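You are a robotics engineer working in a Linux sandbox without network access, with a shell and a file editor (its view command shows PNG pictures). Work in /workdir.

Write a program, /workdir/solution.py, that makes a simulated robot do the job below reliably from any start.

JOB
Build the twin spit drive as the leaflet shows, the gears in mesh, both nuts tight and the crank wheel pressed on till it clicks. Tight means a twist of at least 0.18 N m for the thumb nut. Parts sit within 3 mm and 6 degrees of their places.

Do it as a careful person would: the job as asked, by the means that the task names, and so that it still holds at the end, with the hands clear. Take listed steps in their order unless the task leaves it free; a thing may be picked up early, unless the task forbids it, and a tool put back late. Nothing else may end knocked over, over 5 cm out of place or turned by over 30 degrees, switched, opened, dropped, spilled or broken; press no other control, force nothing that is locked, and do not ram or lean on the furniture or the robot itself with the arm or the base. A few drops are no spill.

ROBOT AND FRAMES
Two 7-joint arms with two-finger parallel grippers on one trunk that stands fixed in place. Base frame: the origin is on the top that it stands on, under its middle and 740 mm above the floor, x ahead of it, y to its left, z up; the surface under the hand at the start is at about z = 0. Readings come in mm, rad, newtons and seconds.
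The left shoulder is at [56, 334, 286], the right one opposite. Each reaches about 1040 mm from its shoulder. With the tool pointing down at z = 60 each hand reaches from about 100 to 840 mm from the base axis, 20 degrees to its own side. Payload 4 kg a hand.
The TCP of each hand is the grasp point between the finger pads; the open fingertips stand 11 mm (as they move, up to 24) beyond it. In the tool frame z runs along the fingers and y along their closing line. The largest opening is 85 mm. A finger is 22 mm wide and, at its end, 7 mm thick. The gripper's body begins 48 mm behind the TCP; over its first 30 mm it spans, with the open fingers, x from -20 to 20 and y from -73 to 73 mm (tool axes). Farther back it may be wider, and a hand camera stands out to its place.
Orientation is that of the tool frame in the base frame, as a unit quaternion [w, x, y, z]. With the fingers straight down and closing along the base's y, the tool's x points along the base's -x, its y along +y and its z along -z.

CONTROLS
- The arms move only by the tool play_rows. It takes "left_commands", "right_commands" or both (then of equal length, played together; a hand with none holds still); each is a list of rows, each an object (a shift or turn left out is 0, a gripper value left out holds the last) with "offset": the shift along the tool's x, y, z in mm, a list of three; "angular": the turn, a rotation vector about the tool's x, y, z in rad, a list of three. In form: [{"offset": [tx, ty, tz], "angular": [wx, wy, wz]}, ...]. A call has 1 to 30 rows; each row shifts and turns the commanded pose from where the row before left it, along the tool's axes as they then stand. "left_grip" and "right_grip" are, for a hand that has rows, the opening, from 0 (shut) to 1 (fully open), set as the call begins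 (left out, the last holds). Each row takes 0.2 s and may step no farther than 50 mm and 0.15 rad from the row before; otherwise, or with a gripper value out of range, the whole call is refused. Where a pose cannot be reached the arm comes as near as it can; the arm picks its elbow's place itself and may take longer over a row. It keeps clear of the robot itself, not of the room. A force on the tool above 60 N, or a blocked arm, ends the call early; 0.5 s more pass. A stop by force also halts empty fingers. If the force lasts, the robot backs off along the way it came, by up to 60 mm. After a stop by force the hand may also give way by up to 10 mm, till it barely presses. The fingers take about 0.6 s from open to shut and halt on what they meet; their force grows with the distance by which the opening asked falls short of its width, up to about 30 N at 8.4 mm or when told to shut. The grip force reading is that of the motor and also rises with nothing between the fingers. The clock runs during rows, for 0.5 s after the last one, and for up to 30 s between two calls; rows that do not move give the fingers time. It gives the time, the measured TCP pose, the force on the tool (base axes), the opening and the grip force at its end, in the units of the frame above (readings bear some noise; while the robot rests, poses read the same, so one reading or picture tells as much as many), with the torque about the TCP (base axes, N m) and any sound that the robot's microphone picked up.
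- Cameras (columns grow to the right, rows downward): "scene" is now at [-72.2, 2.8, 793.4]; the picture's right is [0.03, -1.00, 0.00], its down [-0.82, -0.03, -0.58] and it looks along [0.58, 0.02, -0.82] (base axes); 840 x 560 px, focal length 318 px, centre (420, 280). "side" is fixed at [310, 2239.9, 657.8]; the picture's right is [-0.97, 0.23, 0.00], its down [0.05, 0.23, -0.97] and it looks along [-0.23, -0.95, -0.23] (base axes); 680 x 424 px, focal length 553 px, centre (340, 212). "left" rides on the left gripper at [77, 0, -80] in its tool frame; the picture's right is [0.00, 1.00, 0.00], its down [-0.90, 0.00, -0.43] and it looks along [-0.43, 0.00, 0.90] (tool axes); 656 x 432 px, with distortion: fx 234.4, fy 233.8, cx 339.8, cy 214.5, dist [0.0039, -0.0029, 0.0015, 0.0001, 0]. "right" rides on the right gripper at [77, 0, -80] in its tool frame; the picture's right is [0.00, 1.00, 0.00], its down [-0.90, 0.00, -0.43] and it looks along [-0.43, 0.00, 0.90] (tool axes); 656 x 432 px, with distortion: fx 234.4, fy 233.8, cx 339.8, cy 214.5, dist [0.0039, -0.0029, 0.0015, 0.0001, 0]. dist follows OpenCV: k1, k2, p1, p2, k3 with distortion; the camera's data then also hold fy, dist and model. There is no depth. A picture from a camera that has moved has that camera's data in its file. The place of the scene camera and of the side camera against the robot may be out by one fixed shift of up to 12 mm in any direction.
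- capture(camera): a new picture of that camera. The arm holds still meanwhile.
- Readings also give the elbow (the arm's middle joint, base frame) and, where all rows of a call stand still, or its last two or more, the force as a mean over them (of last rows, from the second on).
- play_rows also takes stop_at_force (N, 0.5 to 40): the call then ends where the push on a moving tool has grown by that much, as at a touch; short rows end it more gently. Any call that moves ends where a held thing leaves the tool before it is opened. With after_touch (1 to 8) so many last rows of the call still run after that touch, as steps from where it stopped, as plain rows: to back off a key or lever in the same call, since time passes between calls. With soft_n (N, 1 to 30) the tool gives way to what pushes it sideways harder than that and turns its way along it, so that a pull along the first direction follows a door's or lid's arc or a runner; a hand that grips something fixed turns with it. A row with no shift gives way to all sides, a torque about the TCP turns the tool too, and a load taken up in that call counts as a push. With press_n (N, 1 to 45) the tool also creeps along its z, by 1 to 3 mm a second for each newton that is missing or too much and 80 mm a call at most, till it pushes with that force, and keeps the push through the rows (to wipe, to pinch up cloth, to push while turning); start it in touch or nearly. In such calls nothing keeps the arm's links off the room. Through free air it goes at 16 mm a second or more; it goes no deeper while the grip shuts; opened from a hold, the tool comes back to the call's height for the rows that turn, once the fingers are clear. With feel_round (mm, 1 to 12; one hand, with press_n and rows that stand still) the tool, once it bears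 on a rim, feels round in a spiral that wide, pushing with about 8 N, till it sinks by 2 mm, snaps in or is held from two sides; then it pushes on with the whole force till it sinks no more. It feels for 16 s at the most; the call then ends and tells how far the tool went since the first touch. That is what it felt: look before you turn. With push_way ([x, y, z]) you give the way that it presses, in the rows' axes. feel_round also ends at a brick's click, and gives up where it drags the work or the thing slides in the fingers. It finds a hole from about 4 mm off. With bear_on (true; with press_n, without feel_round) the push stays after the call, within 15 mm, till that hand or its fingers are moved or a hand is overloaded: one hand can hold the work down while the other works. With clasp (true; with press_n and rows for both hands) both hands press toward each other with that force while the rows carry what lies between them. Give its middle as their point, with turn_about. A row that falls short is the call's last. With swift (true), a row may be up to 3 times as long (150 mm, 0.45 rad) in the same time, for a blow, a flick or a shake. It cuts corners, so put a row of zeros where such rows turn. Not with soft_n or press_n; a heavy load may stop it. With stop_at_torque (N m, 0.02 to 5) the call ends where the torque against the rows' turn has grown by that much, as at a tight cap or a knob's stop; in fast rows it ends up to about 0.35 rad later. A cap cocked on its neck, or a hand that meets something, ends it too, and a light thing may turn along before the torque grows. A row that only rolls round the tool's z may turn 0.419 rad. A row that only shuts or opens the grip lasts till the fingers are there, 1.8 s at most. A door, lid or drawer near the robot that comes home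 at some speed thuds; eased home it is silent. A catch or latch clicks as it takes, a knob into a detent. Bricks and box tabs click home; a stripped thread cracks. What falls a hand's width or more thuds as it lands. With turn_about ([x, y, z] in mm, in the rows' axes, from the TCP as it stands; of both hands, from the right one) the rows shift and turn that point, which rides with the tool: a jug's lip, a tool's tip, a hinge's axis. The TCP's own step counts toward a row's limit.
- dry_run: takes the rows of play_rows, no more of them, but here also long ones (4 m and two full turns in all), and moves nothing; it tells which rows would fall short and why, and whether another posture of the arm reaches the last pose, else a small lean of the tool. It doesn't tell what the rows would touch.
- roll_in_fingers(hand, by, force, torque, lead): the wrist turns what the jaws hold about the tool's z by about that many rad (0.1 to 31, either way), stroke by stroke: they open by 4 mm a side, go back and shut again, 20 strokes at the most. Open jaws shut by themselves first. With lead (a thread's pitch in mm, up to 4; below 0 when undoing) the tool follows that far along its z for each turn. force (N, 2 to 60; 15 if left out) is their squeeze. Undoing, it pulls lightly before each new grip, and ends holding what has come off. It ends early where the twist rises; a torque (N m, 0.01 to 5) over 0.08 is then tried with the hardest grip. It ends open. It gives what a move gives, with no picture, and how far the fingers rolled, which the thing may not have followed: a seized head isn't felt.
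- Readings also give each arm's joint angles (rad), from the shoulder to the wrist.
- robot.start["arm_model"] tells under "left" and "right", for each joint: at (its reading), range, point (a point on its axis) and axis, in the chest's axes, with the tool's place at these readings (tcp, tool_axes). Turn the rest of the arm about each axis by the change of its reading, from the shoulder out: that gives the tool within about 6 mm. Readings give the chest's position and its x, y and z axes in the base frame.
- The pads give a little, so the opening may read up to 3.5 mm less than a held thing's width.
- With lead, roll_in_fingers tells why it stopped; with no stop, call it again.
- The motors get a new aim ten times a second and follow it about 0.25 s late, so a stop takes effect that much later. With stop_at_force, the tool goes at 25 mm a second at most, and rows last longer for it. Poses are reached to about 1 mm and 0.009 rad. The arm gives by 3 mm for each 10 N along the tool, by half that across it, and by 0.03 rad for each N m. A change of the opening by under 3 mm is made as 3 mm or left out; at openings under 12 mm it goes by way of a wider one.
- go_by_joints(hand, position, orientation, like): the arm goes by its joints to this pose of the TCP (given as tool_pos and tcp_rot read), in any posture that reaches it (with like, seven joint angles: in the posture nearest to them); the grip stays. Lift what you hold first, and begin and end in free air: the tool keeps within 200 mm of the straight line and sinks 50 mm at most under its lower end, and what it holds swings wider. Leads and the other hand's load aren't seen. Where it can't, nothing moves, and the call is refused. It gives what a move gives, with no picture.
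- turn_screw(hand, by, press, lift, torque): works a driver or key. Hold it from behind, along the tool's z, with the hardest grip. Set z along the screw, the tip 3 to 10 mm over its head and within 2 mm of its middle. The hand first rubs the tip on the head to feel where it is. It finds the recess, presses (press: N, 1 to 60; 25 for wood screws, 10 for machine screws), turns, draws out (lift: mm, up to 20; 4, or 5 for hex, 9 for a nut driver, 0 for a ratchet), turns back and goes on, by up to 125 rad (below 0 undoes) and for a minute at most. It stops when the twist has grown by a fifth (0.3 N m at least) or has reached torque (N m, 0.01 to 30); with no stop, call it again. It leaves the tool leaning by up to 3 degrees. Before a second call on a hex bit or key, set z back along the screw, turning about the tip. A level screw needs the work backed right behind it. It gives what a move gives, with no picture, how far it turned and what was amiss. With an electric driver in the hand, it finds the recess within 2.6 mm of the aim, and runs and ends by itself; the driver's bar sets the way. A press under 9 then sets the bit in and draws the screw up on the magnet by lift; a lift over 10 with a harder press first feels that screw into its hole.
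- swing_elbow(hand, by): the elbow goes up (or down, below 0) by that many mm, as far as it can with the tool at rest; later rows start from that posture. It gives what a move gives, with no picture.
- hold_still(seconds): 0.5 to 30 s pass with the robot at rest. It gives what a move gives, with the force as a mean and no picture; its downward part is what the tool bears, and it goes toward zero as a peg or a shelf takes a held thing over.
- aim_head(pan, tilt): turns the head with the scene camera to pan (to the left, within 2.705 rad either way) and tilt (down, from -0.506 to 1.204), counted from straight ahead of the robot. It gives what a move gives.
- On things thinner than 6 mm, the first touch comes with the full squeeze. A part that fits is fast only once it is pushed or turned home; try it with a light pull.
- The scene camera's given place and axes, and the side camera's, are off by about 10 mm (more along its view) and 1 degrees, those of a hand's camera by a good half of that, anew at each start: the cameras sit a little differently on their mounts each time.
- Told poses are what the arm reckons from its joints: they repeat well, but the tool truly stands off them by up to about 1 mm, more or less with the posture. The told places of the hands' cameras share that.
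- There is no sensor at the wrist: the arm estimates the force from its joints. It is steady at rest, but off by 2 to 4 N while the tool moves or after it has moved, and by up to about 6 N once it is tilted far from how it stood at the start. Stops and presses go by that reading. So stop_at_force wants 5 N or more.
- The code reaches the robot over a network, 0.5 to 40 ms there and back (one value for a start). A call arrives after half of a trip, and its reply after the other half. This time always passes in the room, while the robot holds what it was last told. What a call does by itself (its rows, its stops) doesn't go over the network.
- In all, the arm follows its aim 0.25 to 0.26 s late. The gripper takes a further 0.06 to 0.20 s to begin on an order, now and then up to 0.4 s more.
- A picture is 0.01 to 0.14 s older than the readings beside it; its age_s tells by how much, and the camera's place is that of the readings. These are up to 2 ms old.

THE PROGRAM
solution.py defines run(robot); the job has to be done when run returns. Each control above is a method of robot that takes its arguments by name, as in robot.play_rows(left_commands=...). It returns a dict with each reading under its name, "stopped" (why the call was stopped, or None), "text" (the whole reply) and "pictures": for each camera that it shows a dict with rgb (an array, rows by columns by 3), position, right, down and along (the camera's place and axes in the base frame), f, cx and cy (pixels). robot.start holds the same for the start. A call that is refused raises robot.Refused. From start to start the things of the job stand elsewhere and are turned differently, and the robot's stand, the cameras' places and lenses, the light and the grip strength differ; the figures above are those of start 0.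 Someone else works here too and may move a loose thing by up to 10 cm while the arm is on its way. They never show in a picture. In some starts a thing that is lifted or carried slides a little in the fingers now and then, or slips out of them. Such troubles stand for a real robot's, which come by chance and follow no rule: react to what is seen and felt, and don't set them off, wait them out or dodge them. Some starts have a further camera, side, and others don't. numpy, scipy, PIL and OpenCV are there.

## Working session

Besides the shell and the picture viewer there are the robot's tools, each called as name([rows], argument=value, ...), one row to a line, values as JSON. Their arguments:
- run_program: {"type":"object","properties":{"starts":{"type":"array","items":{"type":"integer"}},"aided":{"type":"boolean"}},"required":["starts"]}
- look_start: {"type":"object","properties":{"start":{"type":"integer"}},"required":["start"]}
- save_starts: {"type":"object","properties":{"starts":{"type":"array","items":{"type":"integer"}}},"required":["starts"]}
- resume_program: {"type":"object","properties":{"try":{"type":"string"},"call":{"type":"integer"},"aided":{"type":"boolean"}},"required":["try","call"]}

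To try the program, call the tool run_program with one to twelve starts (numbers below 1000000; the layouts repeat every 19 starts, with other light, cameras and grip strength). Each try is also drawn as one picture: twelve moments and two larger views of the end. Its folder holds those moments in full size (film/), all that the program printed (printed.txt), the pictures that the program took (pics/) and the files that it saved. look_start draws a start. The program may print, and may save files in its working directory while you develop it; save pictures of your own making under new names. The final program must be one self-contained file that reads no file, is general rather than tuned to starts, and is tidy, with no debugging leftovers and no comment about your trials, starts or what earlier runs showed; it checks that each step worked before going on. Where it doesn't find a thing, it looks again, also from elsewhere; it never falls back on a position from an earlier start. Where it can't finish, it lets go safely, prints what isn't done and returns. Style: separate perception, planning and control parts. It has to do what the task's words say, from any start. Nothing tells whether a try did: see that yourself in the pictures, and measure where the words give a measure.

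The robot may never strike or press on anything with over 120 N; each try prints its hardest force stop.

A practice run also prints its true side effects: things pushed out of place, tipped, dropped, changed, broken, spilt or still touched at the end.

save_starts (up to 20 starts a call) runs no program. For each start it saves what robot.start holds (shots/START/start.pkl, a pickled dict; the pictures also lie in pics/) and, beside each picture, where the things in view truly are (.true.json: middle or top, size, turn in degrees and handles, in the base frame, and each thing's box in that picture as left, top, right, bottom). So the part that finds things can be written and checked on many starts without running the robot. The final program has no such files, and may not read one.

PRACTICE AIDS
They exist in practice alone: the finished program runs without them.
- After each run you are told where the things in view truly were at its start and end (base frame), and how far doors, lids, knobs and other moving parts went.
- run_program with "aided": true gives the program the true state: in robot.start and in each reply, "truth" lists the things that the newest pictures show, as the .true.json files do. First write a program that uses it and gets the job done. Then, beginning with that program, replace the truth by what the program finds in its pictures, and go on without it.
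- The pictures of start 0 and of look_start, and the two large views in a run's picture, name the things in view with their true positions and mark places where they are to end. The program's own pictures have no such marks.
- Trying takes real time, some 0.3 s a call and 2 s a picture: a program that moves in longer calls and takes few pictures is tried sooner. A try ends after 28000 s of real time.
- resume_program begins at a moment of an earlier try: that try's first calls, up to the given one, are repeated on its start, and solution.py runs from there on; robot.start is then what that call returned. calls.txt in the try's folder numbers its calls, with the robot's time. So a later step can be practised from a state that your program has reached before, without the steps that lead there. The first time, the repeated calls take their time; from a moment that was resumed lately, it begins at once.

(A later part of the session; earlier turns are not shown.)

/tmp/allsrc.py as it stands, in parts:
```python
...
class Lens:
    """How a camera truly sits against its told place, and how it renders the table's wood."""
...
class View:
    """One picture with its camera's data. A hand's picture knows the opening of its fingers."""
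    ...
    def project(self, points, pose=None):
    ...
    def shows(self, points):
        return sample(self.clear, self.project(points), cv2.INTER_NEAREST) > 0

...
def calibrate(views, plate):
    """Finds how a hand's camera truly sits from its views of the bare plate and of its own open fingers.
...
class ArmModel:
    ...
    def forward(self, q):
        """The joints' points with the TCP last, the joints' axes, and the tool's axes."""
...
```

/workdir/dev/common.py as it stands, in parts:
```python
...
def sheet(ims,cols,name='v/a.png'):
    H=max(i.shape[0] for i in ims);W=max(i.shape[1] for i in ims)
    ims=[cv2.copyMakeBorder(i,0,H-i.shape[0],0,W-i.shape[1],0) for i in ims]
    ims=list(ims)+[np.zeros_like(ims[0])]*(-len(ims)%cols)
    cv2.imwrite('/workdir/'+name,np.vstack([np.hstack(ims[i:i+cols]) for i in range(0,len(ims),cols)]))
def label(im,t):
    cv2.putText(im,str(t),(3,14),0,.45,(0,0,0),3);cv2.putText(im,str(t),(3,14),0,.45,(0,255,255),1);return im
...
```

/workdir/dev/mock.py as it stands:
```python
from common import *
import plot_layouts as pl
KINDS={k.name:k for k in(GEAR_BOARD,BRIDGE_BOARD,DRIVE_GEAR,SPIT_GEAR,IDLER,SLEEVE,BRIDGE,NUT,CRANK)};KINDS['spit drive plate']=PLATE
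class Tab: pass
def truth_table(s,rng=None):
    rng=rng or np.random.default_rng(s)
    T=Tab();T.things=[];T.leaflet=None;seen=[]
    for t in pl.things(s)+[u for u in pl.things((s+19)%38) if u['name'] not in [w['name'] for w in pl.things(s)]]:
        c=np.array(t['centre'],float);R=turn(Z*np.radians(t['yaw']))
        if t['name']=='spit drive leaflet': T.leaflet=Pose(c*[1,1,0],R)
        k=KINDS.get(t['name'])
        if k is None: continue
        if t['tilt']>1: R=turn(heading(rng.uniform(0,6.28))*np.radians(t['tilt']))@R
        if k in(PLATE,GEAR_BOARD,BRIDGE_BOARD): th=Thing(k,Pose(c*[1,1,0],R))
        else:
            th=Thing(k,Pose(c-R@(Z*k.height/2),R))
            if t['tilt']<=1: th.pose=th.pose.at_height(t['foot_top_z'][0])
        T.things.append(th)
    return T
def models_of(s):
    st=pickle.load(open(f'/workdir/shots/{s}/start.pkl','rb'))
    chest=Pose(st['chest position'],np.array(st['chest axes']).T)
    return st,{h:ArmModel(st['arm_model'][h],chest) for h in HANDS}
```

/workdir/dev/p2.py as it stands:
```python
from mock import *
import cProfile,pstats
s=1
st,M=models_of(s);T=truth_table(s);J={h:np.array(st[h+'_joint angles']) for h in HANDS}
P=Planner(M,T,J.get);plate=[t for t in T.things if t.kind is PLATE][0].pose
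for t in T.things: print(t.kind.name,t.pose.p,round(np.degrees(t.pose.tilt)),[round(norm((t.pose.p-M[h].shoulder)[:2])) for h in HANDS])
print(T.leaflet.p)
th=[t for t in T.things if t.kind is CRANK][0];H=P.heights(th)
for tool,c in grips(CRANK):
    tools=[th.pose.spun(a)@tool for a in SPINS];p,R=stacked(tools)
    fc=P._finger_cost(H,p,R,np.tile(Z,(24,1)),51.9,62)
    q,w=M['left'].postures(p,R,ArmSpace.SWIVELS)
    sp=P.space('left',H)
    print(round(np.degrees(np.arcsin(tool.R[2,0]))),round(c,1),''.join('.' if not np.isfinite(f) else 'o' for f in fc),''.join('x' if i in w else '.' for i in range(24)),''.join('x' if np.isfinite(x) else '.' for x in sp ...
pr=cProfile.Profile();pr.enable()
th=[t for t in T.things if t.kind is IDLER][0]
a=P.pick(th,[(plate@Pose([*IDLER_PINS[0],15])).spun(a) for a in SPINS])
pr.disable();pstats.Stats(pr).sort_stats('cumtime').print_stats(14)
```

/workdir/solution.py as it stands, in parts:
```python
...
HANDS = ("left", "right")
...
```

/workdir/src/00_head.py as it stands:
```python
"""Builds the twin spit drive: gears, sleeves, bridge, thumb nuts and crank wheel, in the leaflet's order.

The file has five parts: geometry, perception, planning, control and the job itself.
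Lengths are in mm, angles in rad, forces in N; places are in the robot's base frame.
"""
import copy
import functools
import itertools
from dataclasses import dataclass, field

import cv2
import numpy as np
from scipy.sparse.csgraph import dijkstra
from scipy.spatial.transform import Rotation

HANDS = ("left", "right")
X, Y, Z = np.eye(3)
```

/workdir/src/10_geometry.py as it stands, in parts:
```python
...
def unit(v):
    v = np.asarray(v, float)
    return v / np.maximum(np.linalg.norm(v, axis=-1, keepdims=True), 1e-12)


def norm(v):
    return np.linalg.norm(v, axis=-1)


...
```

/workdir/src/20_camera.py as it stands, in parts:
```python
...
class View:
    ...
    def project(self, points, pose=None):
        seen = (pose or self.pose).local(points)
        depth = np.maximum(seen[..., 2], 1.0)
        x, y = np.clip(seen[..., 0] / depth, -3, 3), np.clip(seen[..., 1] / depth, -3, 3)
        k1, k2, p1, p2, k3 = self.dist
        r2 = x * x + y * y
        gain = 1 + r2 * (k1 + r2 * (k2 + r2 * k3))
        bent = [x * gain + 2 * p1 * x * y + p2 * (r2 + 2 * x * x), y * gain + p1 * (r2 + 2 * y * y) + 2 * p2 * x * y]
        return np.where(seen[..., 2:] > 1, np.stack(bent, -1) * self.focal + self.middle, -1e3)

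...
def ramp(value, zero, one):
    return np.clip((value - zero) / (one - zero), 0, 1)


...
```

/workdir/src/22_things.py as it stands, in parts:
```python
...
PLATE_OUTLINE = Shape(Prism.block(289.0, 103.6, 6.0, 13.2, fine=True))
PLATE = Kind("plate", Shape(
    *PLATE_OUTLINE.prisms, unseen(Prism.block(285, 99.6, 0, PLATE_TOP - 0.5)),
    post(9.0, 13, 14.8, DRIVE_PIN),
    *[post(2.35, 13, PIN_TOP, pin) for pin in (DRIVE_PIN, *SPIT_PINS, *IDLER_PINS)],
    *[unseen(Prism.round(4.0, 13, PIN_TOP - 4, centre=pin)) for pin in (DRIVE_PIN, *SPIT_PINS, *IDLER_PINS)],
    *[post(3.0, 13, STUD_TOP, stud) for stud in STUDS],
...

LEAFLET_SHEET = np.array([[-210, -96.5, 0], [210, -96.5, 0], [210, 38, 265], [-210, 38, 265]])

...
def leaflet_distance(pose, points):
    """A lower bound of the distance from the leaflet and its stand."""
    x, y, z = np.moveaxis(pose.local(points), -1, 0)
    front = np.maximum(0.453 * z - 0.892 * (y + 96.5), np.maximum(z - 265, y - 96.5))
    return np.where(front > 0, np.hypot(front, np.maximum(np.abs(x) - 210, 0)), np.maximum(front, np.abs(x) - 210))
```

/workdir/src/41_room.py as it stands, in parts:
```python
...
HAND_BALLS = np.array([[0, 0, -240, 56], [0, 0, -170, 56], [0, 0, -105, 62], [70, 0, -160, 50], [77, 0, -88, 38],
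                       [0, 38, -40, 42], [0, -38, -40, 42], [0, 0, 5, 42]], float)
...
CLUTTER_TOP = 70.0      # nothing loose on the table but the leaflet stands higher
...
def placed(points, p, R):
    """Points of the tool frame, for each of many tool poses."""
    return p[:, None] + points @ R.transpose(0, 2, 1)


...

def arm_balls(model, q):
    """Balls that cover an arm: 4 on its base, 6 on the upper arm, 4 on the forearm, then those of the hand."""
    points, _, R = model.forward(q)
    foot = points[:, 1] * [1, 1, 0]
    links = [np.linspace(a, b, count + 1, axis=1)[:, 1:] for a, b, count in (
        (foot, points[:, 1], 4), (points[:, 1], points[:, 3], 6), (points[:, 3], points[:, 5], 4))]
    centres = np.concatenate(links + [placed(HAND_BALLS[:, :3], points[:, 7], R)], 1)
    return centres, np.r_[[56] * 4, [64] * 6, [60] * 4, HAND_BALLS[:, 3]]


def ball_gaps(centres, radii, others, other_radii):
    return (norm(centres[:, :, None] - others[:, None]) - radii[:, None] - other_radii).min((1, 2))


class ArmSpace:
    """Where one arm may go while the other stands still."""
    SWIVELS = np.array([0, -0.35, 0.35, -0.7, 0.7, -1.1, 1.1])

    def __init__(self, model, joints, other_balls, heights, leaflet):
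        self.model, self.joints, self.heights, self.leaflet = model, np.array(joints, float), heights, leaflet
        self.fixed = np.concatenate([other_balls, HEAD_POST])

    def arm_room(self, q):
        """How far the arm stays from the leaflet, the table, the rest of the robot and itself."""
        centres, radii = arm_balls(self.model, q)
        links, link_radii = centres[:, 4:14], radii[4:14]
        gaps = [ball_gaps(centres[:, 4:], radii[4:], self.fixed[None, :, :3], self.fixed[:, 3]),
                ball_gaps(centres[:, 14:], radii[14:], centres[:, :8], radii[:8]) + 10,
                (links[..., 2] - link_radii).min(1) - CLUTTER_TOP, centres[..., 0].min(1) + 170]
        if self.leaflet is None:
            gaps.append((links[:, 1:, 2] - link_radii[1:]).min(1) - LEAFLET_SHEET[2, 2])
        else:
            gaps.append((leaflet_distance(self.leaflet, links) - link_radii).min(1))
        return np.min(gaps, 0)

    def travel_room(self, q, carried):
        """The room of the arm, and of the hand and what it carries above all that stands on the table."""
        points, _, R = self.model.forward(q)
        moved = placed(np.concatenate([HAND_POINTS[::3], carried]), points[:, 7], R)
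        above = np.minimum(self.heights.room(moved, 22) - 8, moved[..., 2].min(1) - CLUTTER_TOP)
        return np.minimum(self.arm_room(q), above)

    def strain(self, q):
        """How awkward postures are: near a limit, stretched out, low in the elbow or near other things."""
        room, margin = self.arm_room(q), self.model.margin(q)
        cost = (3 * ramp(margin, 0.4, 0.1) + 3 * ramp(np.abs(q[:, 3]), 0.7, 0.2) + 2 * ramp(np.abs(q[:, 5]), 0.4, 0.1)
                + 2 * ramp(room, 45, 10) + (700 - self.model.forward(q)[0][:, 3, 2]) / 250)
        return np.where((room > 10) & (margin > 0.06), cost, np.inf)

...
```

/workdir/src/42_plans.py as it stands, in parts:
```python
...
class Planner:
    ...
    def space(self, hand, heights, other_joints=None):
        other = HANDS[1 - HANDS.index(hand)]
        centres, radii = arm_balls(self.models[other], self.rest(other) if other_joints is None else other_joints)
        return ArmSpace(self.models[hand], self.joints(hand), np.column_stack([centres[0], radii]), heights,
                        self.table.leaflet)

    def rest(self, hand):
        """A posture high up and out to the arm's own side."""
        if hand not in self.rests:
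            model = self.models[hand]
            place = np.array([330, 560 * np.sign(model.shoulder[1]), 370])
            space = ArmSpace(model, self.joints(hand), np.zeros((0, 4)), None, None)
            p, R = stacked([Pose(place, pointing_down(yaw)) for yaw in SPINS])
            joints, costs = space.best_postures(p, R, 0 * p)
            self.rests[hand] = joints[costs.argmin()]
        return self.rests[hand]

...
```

View /workdir/v/a.png

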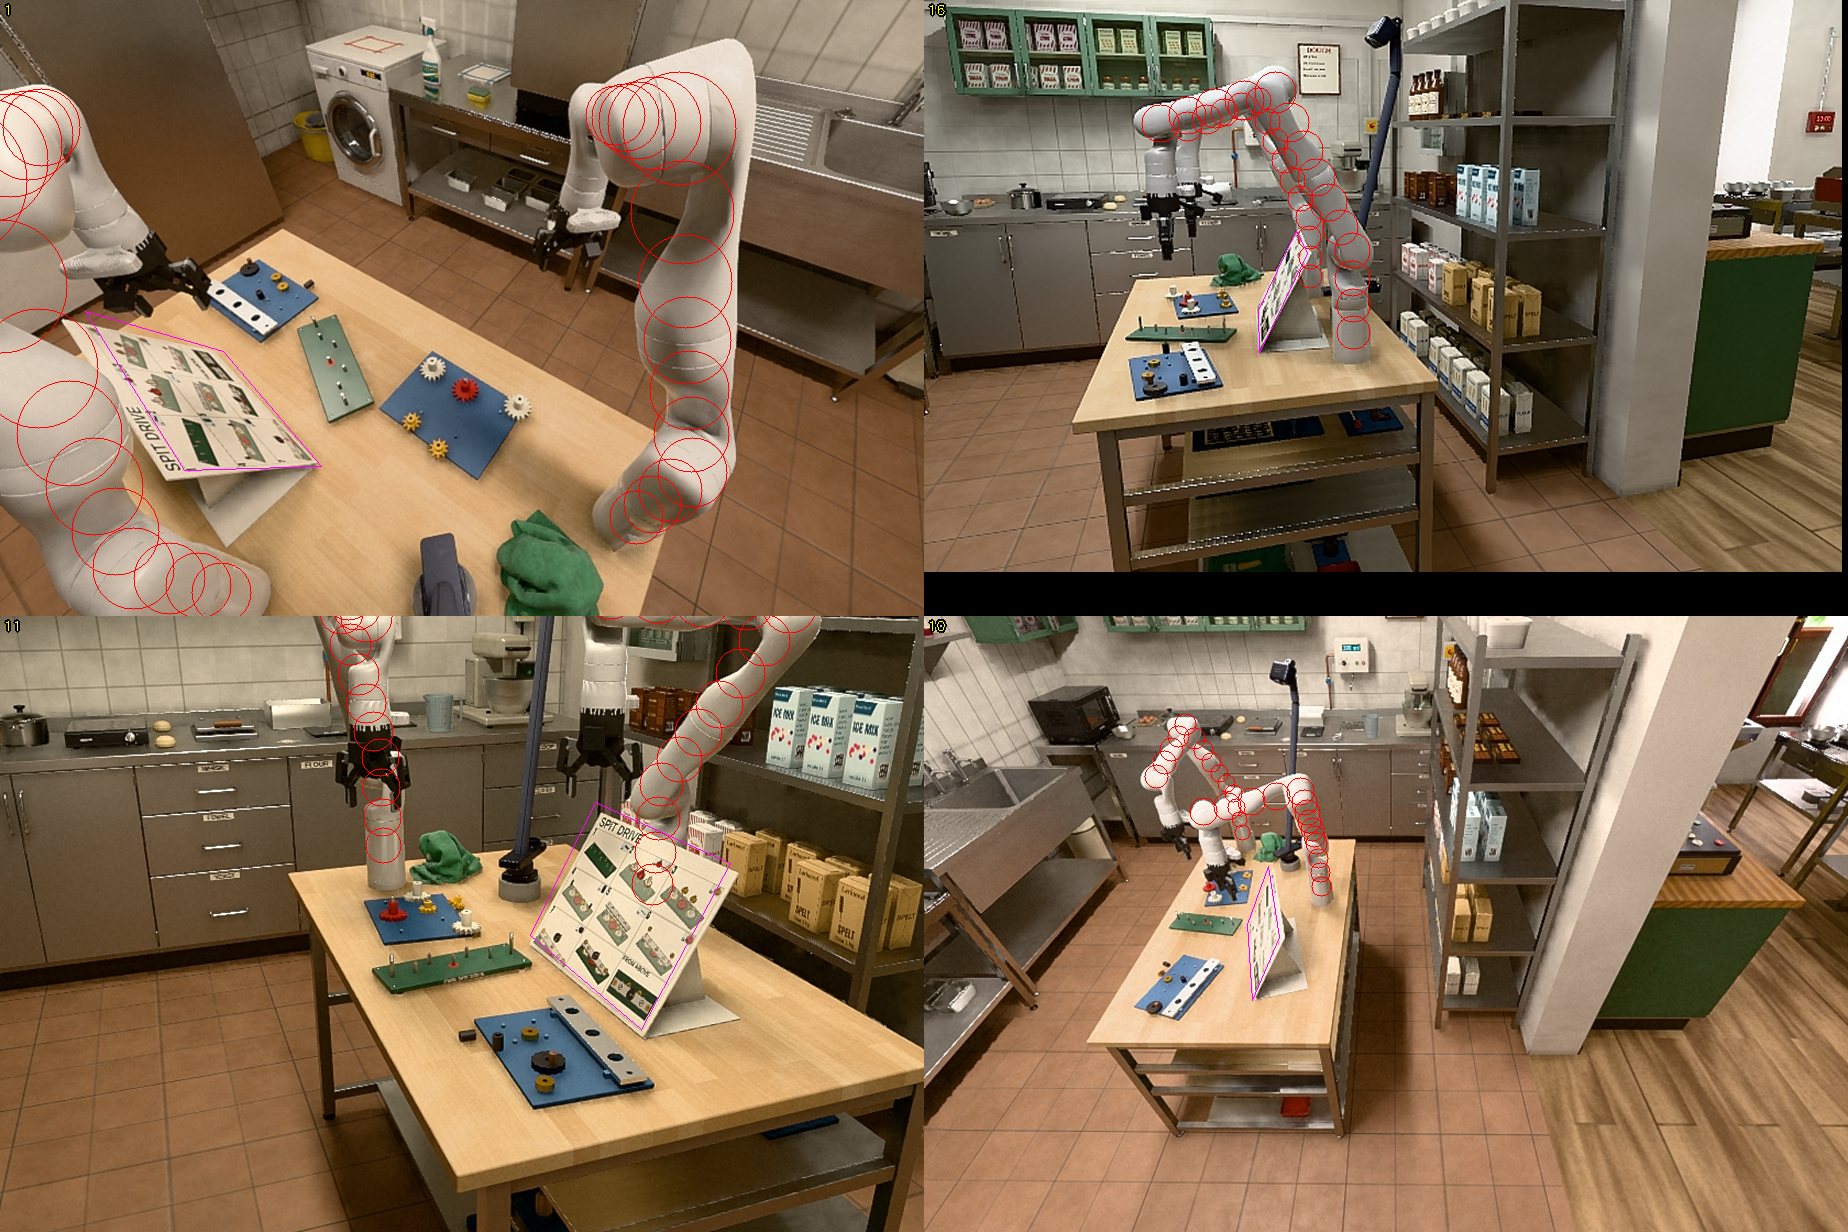

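```bash
cd /workdir; cat > dev/p3.py <<'E'
from mock import *
ims=[]
for s in range(38):
    st,M=models_of(s);T=truth_table(s)
    if T.leaflet is None: continue
    P=[t for t in T.things if t.kind is PLATE][0].pose
    for h in HANDS:
        v=View(st['pictures'][h],Lens(),85.)
        top=T.leaflet(np.linspace(LEAFLET_SHEET[2],LEAFLET_SHEET[3],10))
        if v.shows(top).mean()<.3 or v.shows(P(PLATE_OUTLINE.corners)).mean()<.6: continue
        p,a=calibrate([v],P)
        if a<.6: continue
        im=v.rgb[...,::-1].copy()
        for y,col in((38,(255,0,255)),(70,(0,0,255))):
            S=LEAFLET_SHEET.copy();S[2:,1]=y
            pts=np.concatenate([np.linspace(S[i],S[(i+1)%4],60) for i in range(4)])
            for u in v.project(T.leaflet(pts)): cv2.circle(im,(int(u[0]),int(u[1])),1,col,-1)
        ims.append(label(im,f'{s} {h}'))
print(len(ims));sheet(ims[:4],2)
E
python3 dev/p3.py
```

```text
29
```

View /workdir/v/a.png

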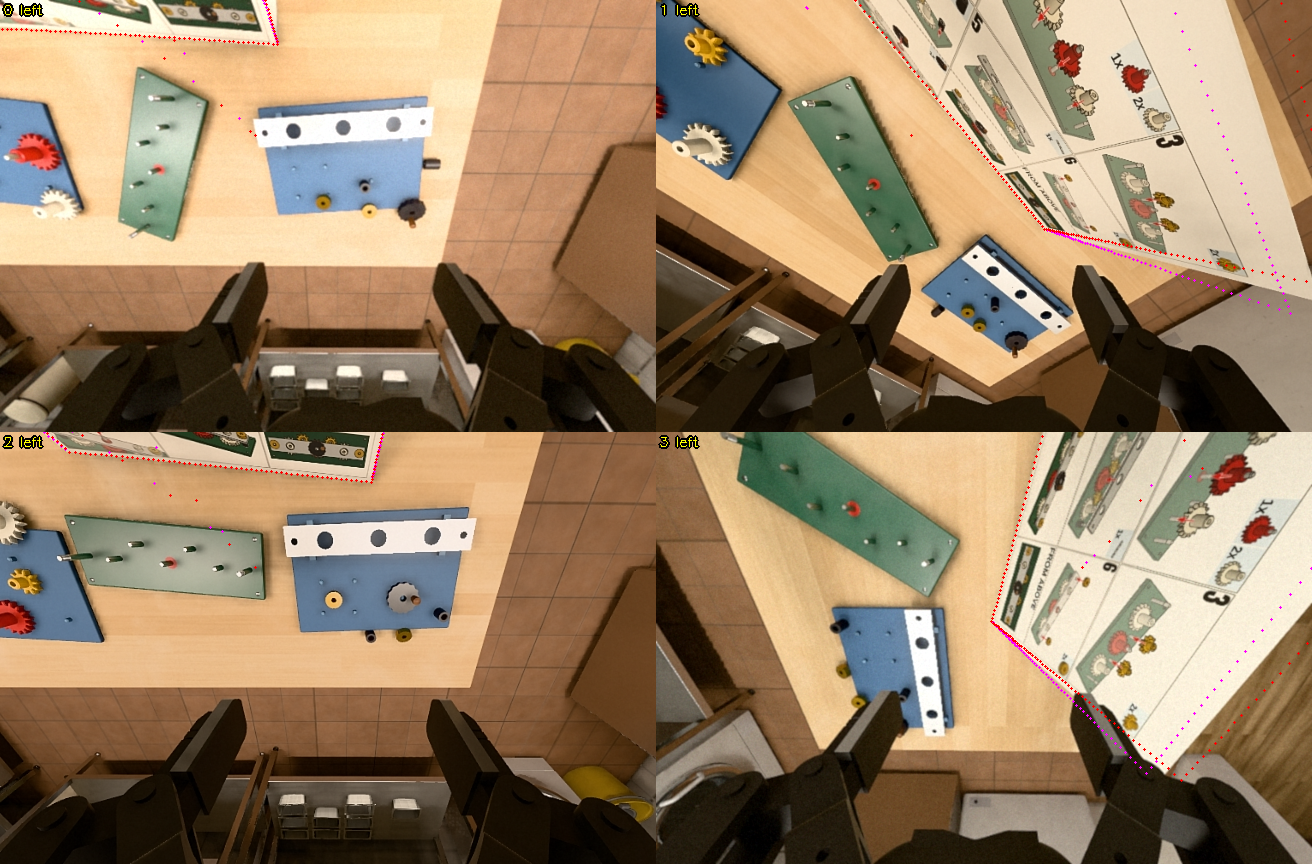

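```bash
cd /workdir; python3 - <<'E'
s=open('src/22_things.py').read()
s=s.replace("[210, 38, 265], [-210, 38, 265]]","[210, 56.5, 265], [-210, 56.5, 265]]")
s=s.replace("front = np.maximum(0.453 * z - 0.892 * (y + 96.5), np.maximum(z - 265, y - 96.5))","front = np.max([0.5 * z - 0.866 * (y + 96.5), z - 265, 0.989 * (y - 96.5) + 0.149 * z,\n                    0.707 * (z + y - 321.5), 0.87 * (z - 265) - 0.5 * (y - 56.5)], 0)")
open('src/22_things.py','w').write(s)
s=open('src/20_camera.py').read()
s=s.replace("r2 = x * x + y * y\n","r2 = np.minimum(x * x + y * y, 3.2)\n")
open('src/20_camera.py','w').write(s)
s=open('src/00_head.py').read()
s=s.replace("from scipy.spatial.transform","from scipy.spatial.distance import cdist\nfrom scipy.spatial.transform")
open('src/00_head.py','w').write(s)
s=open('src/10_geometry.py').read()
s=s.replace("    return np.linalg.norm(v, axis=-1)\n","    return np.sqrt(np.einsum(\"...i,...i\", v, v))\n").replace("np.maximum(np.linalg.norm(v, axis=-1, keepdims=True), 1e-12)","np.maximum(norm(v), 1e-12)[..., None]")
open('src/10_geometry.py','w').write(s)
s=open('src/41_room.py').read()
a=s.index("def arm_balls");b=s.index("class ArmSpace")
s=s[:a]+'''def arm_balls(model, q):
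    """Balls that cover an arm, as centres with the radius last: those of its base, its links and its hand."""
    points, axes, R = model.forward(q)
    shoulder, elbow, wrist = (points[:, i] for i in (1, 3, 5))
    base = np.linspace(shoulder * [1, 1, 0], shoulder, 5, axis=1)[:, 1:]
    links = np.concatenate([np.linspace(shoulder, elbow, 9, axis=1)[:, 1:], np.linspace(elbow, wrist, 6, axis=1)[:, 1:]], 1)
    bulge = 16 * axes[:, [1] * 4 + [3] * 7 + [5] * 2]
    groups = ((base, 58), (np.concatenate([links + bulge, links - bulge], 1), 51),
              (placed(HAND_BALLS[:, :3], points[:, 7], R), HAND_BALLS[:, 3]))
    return [np.dstack([centres, np.broadcast_to(radii, centres.shape[:2])]) for centres, radii in groups]


def ball_gaps(balls, others):
    """The least gap between each set of balls and some balls that stand still."""
    gaps = (cdist(others[:, :3], balls[..., :3].reshape(-1, 3)) - others[:, 3:]).min(0)
    return (gaps.reshape(balls.shape[:2]) - balls[..., 3]).min(1)


'''+s[b:]
a=s.index("        centres, radii = arm_balls(self.model, q)");b=s.index("    def travel_room")
s=s[:a]+'''        base, links, hand = arm_balls(self.model, q)
        own = np.concatenate([base, links[:, 1:6:2]], 1)
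        gaps = [ball_gaps(np.concatenate([links, hand], 1), self.fixed), links[..., 0].min(1) + 170,
                (norm(hand[:, :, None, :3] - own[:, None, :, :3]) - hand[..., 3:] - own[:, None, :, 3]).min((1, 2)),
                (links[..., 2] - links[..., 3]).min(1) - CLUTTER_TOP]
        if self.leaflet is None:
            outer = np.concatenate([links[:, 2:13], links[:, 15:]], 1)
            gaps.append((outer[..., 2] - outer[..., 3]).min(1) - LEAFLET_SHEET[2, 2])
        else:
            gaps.append((leaflet_distance(self.leaflet, links[..., :3]) - links[..., 3]).min(1))
        return np.min(gaps, 0)

'''+s[b:]
s=s.replace("SWIVELS = np.array([0, -0.35, 0.35, -0.7, 0.7, -1.1, 1.1])","SWIVELS = np.array([0, -0.4, 0.4, -0.9, 0.9])")
s=s.replace("2 * ramp(room, 45, 10)","2 * ramp(room, 40, 8)").replace("(room > 10)","(room > 8)")
open('src/41_room.py','w').write(s)
s=open('src/42_plans.py').read()
a=s.index("        centres, radii = arm_balls");b=s.index("    def rest")
s=s[:a]+'''        balls = arm_balls(self.models[other], self.rest(other) if other_joints is None else other_joints)
        return ArmSpace(self.models[hand], self.joints(hand), np.concatenate(balls, 1)[0], heights, self.table.leaflet)

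'''+s[b:]
open('src/42_plans.py','w').write(s)
E
python3 dev/p2.py | cut -c1-150 | grep -v "^$" | tail -32
```

```text
24 1.9 oooooooooooooooooooooooo ...........xxxxxx....... ........................
24 2.5 oooooooooooooooooooooooo ...........xxxxxx....... .............xx.........
24 2.8 oooooooooooooooooooooooo ...........xxxxxx....... ........................
-24 1.9 oooooooooooooooooooooooo xxxxx..................x ........................
-24 2.5 oooooooooooooooooooooooo xxxxx..................x .xx.....................
-24 2.8 oooooooooooooooooooooooo xxxxx..................x ........................
36 2.7 oooooooooooooooooooooooo ..........xxxxxxxx...... ............xxxx........
36 3.6 oooooooooooooooooooooooo ..........xxxxxxxx...... ............xxxx........
-36 2.7 oooooooooooooooooooooooo xxxxxx................xx xxxx....................
-36 3.6 oooooooooooooooooooooooo xxxxxx................xx xxxx....................
45 3.4 oooooooooooooooooooooooo ..........xxxxxxxx...... ...........xxxxx........
-45 3.4 oooooooooooooooooooooooo xxxxxx................xx xxxx...................x
55 4.0 oooooooooooooooooooooooo ..........xxxxxxxx...... ............xxxxx.......
65 4.7 oooooooooooooooooooooooo ..........xxxxxxxx...... .............xxxx.......
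         110328 function calls in 2.789 seconds
   Ordered by: cumulative time
   List reduced from 219 to 14 due to restriction <14>
   ncalls  tottime  percall  cumtime  percall filename:lineno(function)
        1    0.004    0.004    2.789    2.789 /tmp/allsrc.py:1104(pick)
       12    0.009    0.001    2.739    0.228 /tmp/allsrc.py:1062(_rate)
       13    0.017    0.001    1.474    0.113 /tmp/allsrc.py:935(best_postures)
        6    0.001    0.000    1.451    0.242 /tmp/allsrc.py:1093(_setdowns)
       24    0.003    0.000    0.980    0.041 /tmp/allsrc.py:1084(_finger_cost)
      108    0.056    0.001    0.908    0.008 /tmp/allsrc.py:876(room)
       96    0.158    0.002    0.868    0.009 /tmp/allsrc.py:1089(<genexpr>)
      108    0.435    0.004    0.843    0.008 /tmp/allsrc.py:868(under)
       26    0.003    0.000    0.742    0.029 /tmp/allsrc.py:928(strain)
       26    0.110    0.004    0.694    0.027 /tmp/allsrc.py:772(settle)
       26    0.044    0.002    0.670    0.026 /tmp/allsrc.py:907(arm_room)
      194    0.286    0.001    0.441    0.002 /tmp/allsrc.py:757(forward)
       26    0.119    0.005    0.439    0.017 /tmp/allsrc.py:893(ball_gaps)
       13    0.006    0.000    0.377    0.029 /tmp/allsrc.py:787(postures)
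```

```bash
cd /workdir && ls -la . src dev && wc -l src/*.py
```

```text
.:
total 88
drwxr-xr-x  9 agent agent  4096 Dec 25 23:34 .
drwxr-xr-x 22 root  root   4096 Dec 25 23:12 ..
drwxr-xr-x  2 agent agent  4096 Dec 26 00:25 dev
drwxr-xr-x  2 agent agent  4096 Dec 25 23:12 pics
-rw-r--r--  1 agent agent  1648 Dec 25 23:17 plot_layouts.py
drwxr-xr-x 10 agent agent  4096 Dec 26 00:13 runs
drwxr-xr-x 40 agent agent  4096 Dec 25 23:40 shots
-rw-r--r--  1 agent agent 43045 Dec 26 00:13 solution.py
drwxr-xr-x  2 agent agent  4096 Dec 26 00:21 src
drwxr-xr-x  3 agent agent  4096 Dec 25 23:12 start0
drwxr-xr-x  2 agent agent  4096 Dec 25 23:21 v

dev:
total 128
drwxr-xr-x 2 agent agent 4096 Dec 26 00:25 .
drwxr-xr-x 9 agent agent 4096 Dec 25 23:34 ..
-rw-r--r-- 1 agent agent  327 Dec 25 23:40 c1.py
-rw-r--r-- 1 agent agent  767 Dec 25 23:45 c2.py
-rw-r--r-- 1 agent agent 1144 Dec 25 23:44 c3.py
-rw-r--r-- 1 agent agent  223 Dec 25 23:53 c4.py
-rw-r--r-- 1 agent agent  302 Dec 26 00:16 c5.py
-rw-r--r-- 1 agent agent 3509 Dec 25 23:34 common.py
-rw-r--r-- 1 agent agent  676 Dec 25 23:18 e1.py
-rw-r--r-- 1 agent agent 1352 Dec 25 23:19 e2.py
-rw-r--r-- 1 agent agent 4193 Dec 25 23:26 e3.py
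-rw-r--r-- 1 agent agent 2653 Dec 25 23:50 e4.py
-rw-r--r-- 1 agent agent 2918 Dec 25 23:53 e5.py
-rw-r--r-- 1 agent agent 2819 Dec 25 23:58 e6.py
-rw-r--r-- 1 agent agent 2570 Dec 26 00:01 e7.py
-rw-r--r-- 1 agent agent 3798 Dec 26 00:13 e8.py
-rw-r--r-- 1 agent agent 1868 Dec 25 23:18 explib.py
-rw-r--r-- 1 agent agent 2483 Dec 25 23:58 explib2.py
-rw-r--r-- 1 agent agent  534 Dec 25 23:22 g0.py
-rw-r--r-- 1 agent agent  591 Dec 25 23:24 k0.py
-rw-r--r-- 1 agent agent 2367 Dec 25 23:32 m1.py
-rw-r--r-- 1 agent agent 1671 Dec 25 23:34 m2.py
-rw-r--r-- 1 agent agent 1643 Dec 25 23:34 m3.py
-rw-r--r-- 1 agent agent 2745 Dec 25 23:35 m4.py
-rw-r--r-- 1 agent agent 1341 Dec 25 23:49 m5.py
-rw-r--r-- 1 agent agent 1190 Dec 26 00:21 mock.py
-rw-r--r-- 1 agent agent 2211 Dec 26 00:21 p1.py
-rw-r--r-- 1 agent agent 1140 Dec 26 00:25 p2.py
-rw-r--r-- 1 agent agent  845 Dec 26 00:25 p3.py
-rw-r--r-- 1 agent agent  769 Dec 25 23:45 t1.py
-rw-r--r-- 1 agent agent  987 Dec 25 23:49 t2.py

src:
total 84
drwxr-xr-x 2 agent agent 4096 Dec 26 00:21 .
drwxr-xr-x 9 agent agent 4096 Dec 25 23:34 ..
-rw-r--r-- 1 agent agent  577 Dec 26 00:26 00_head.py
-rw-r--r-- 1 agent agent 3103 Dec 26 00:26 10_geometry.py
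-rw-r--r-- 1 agent agent 7584 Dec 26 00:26 20_camera.py
-rw-r--r-- 1 agent agent 8512 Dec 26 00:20 21_fit.py
-rw-r--r-- 1 agent agent 6704 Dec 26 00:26 22_things.py
-rw-r--r-- 1 agent agent 6848 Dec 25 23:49 23_overview.py
-rw-r--r-- 1 agent agent 4717 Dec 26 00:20 40_kinematics.py
-rw-r--r-- 1 agent agent 8885 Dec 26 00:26 41_room.py
-rw-r--r-- 1 agent agent 9777 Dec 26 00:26 42_plans.py
   20 src/00_head.py
  105 src/10_geometry.py
  170 src/20_camera.py
  172 src/21_fit.py
  144 src/22_things.py
  123 src/23_overview.py
   90 src/40_kinematics.py
  166 src/41_room.py
  173 src/42_plans.py
 1163 total
```

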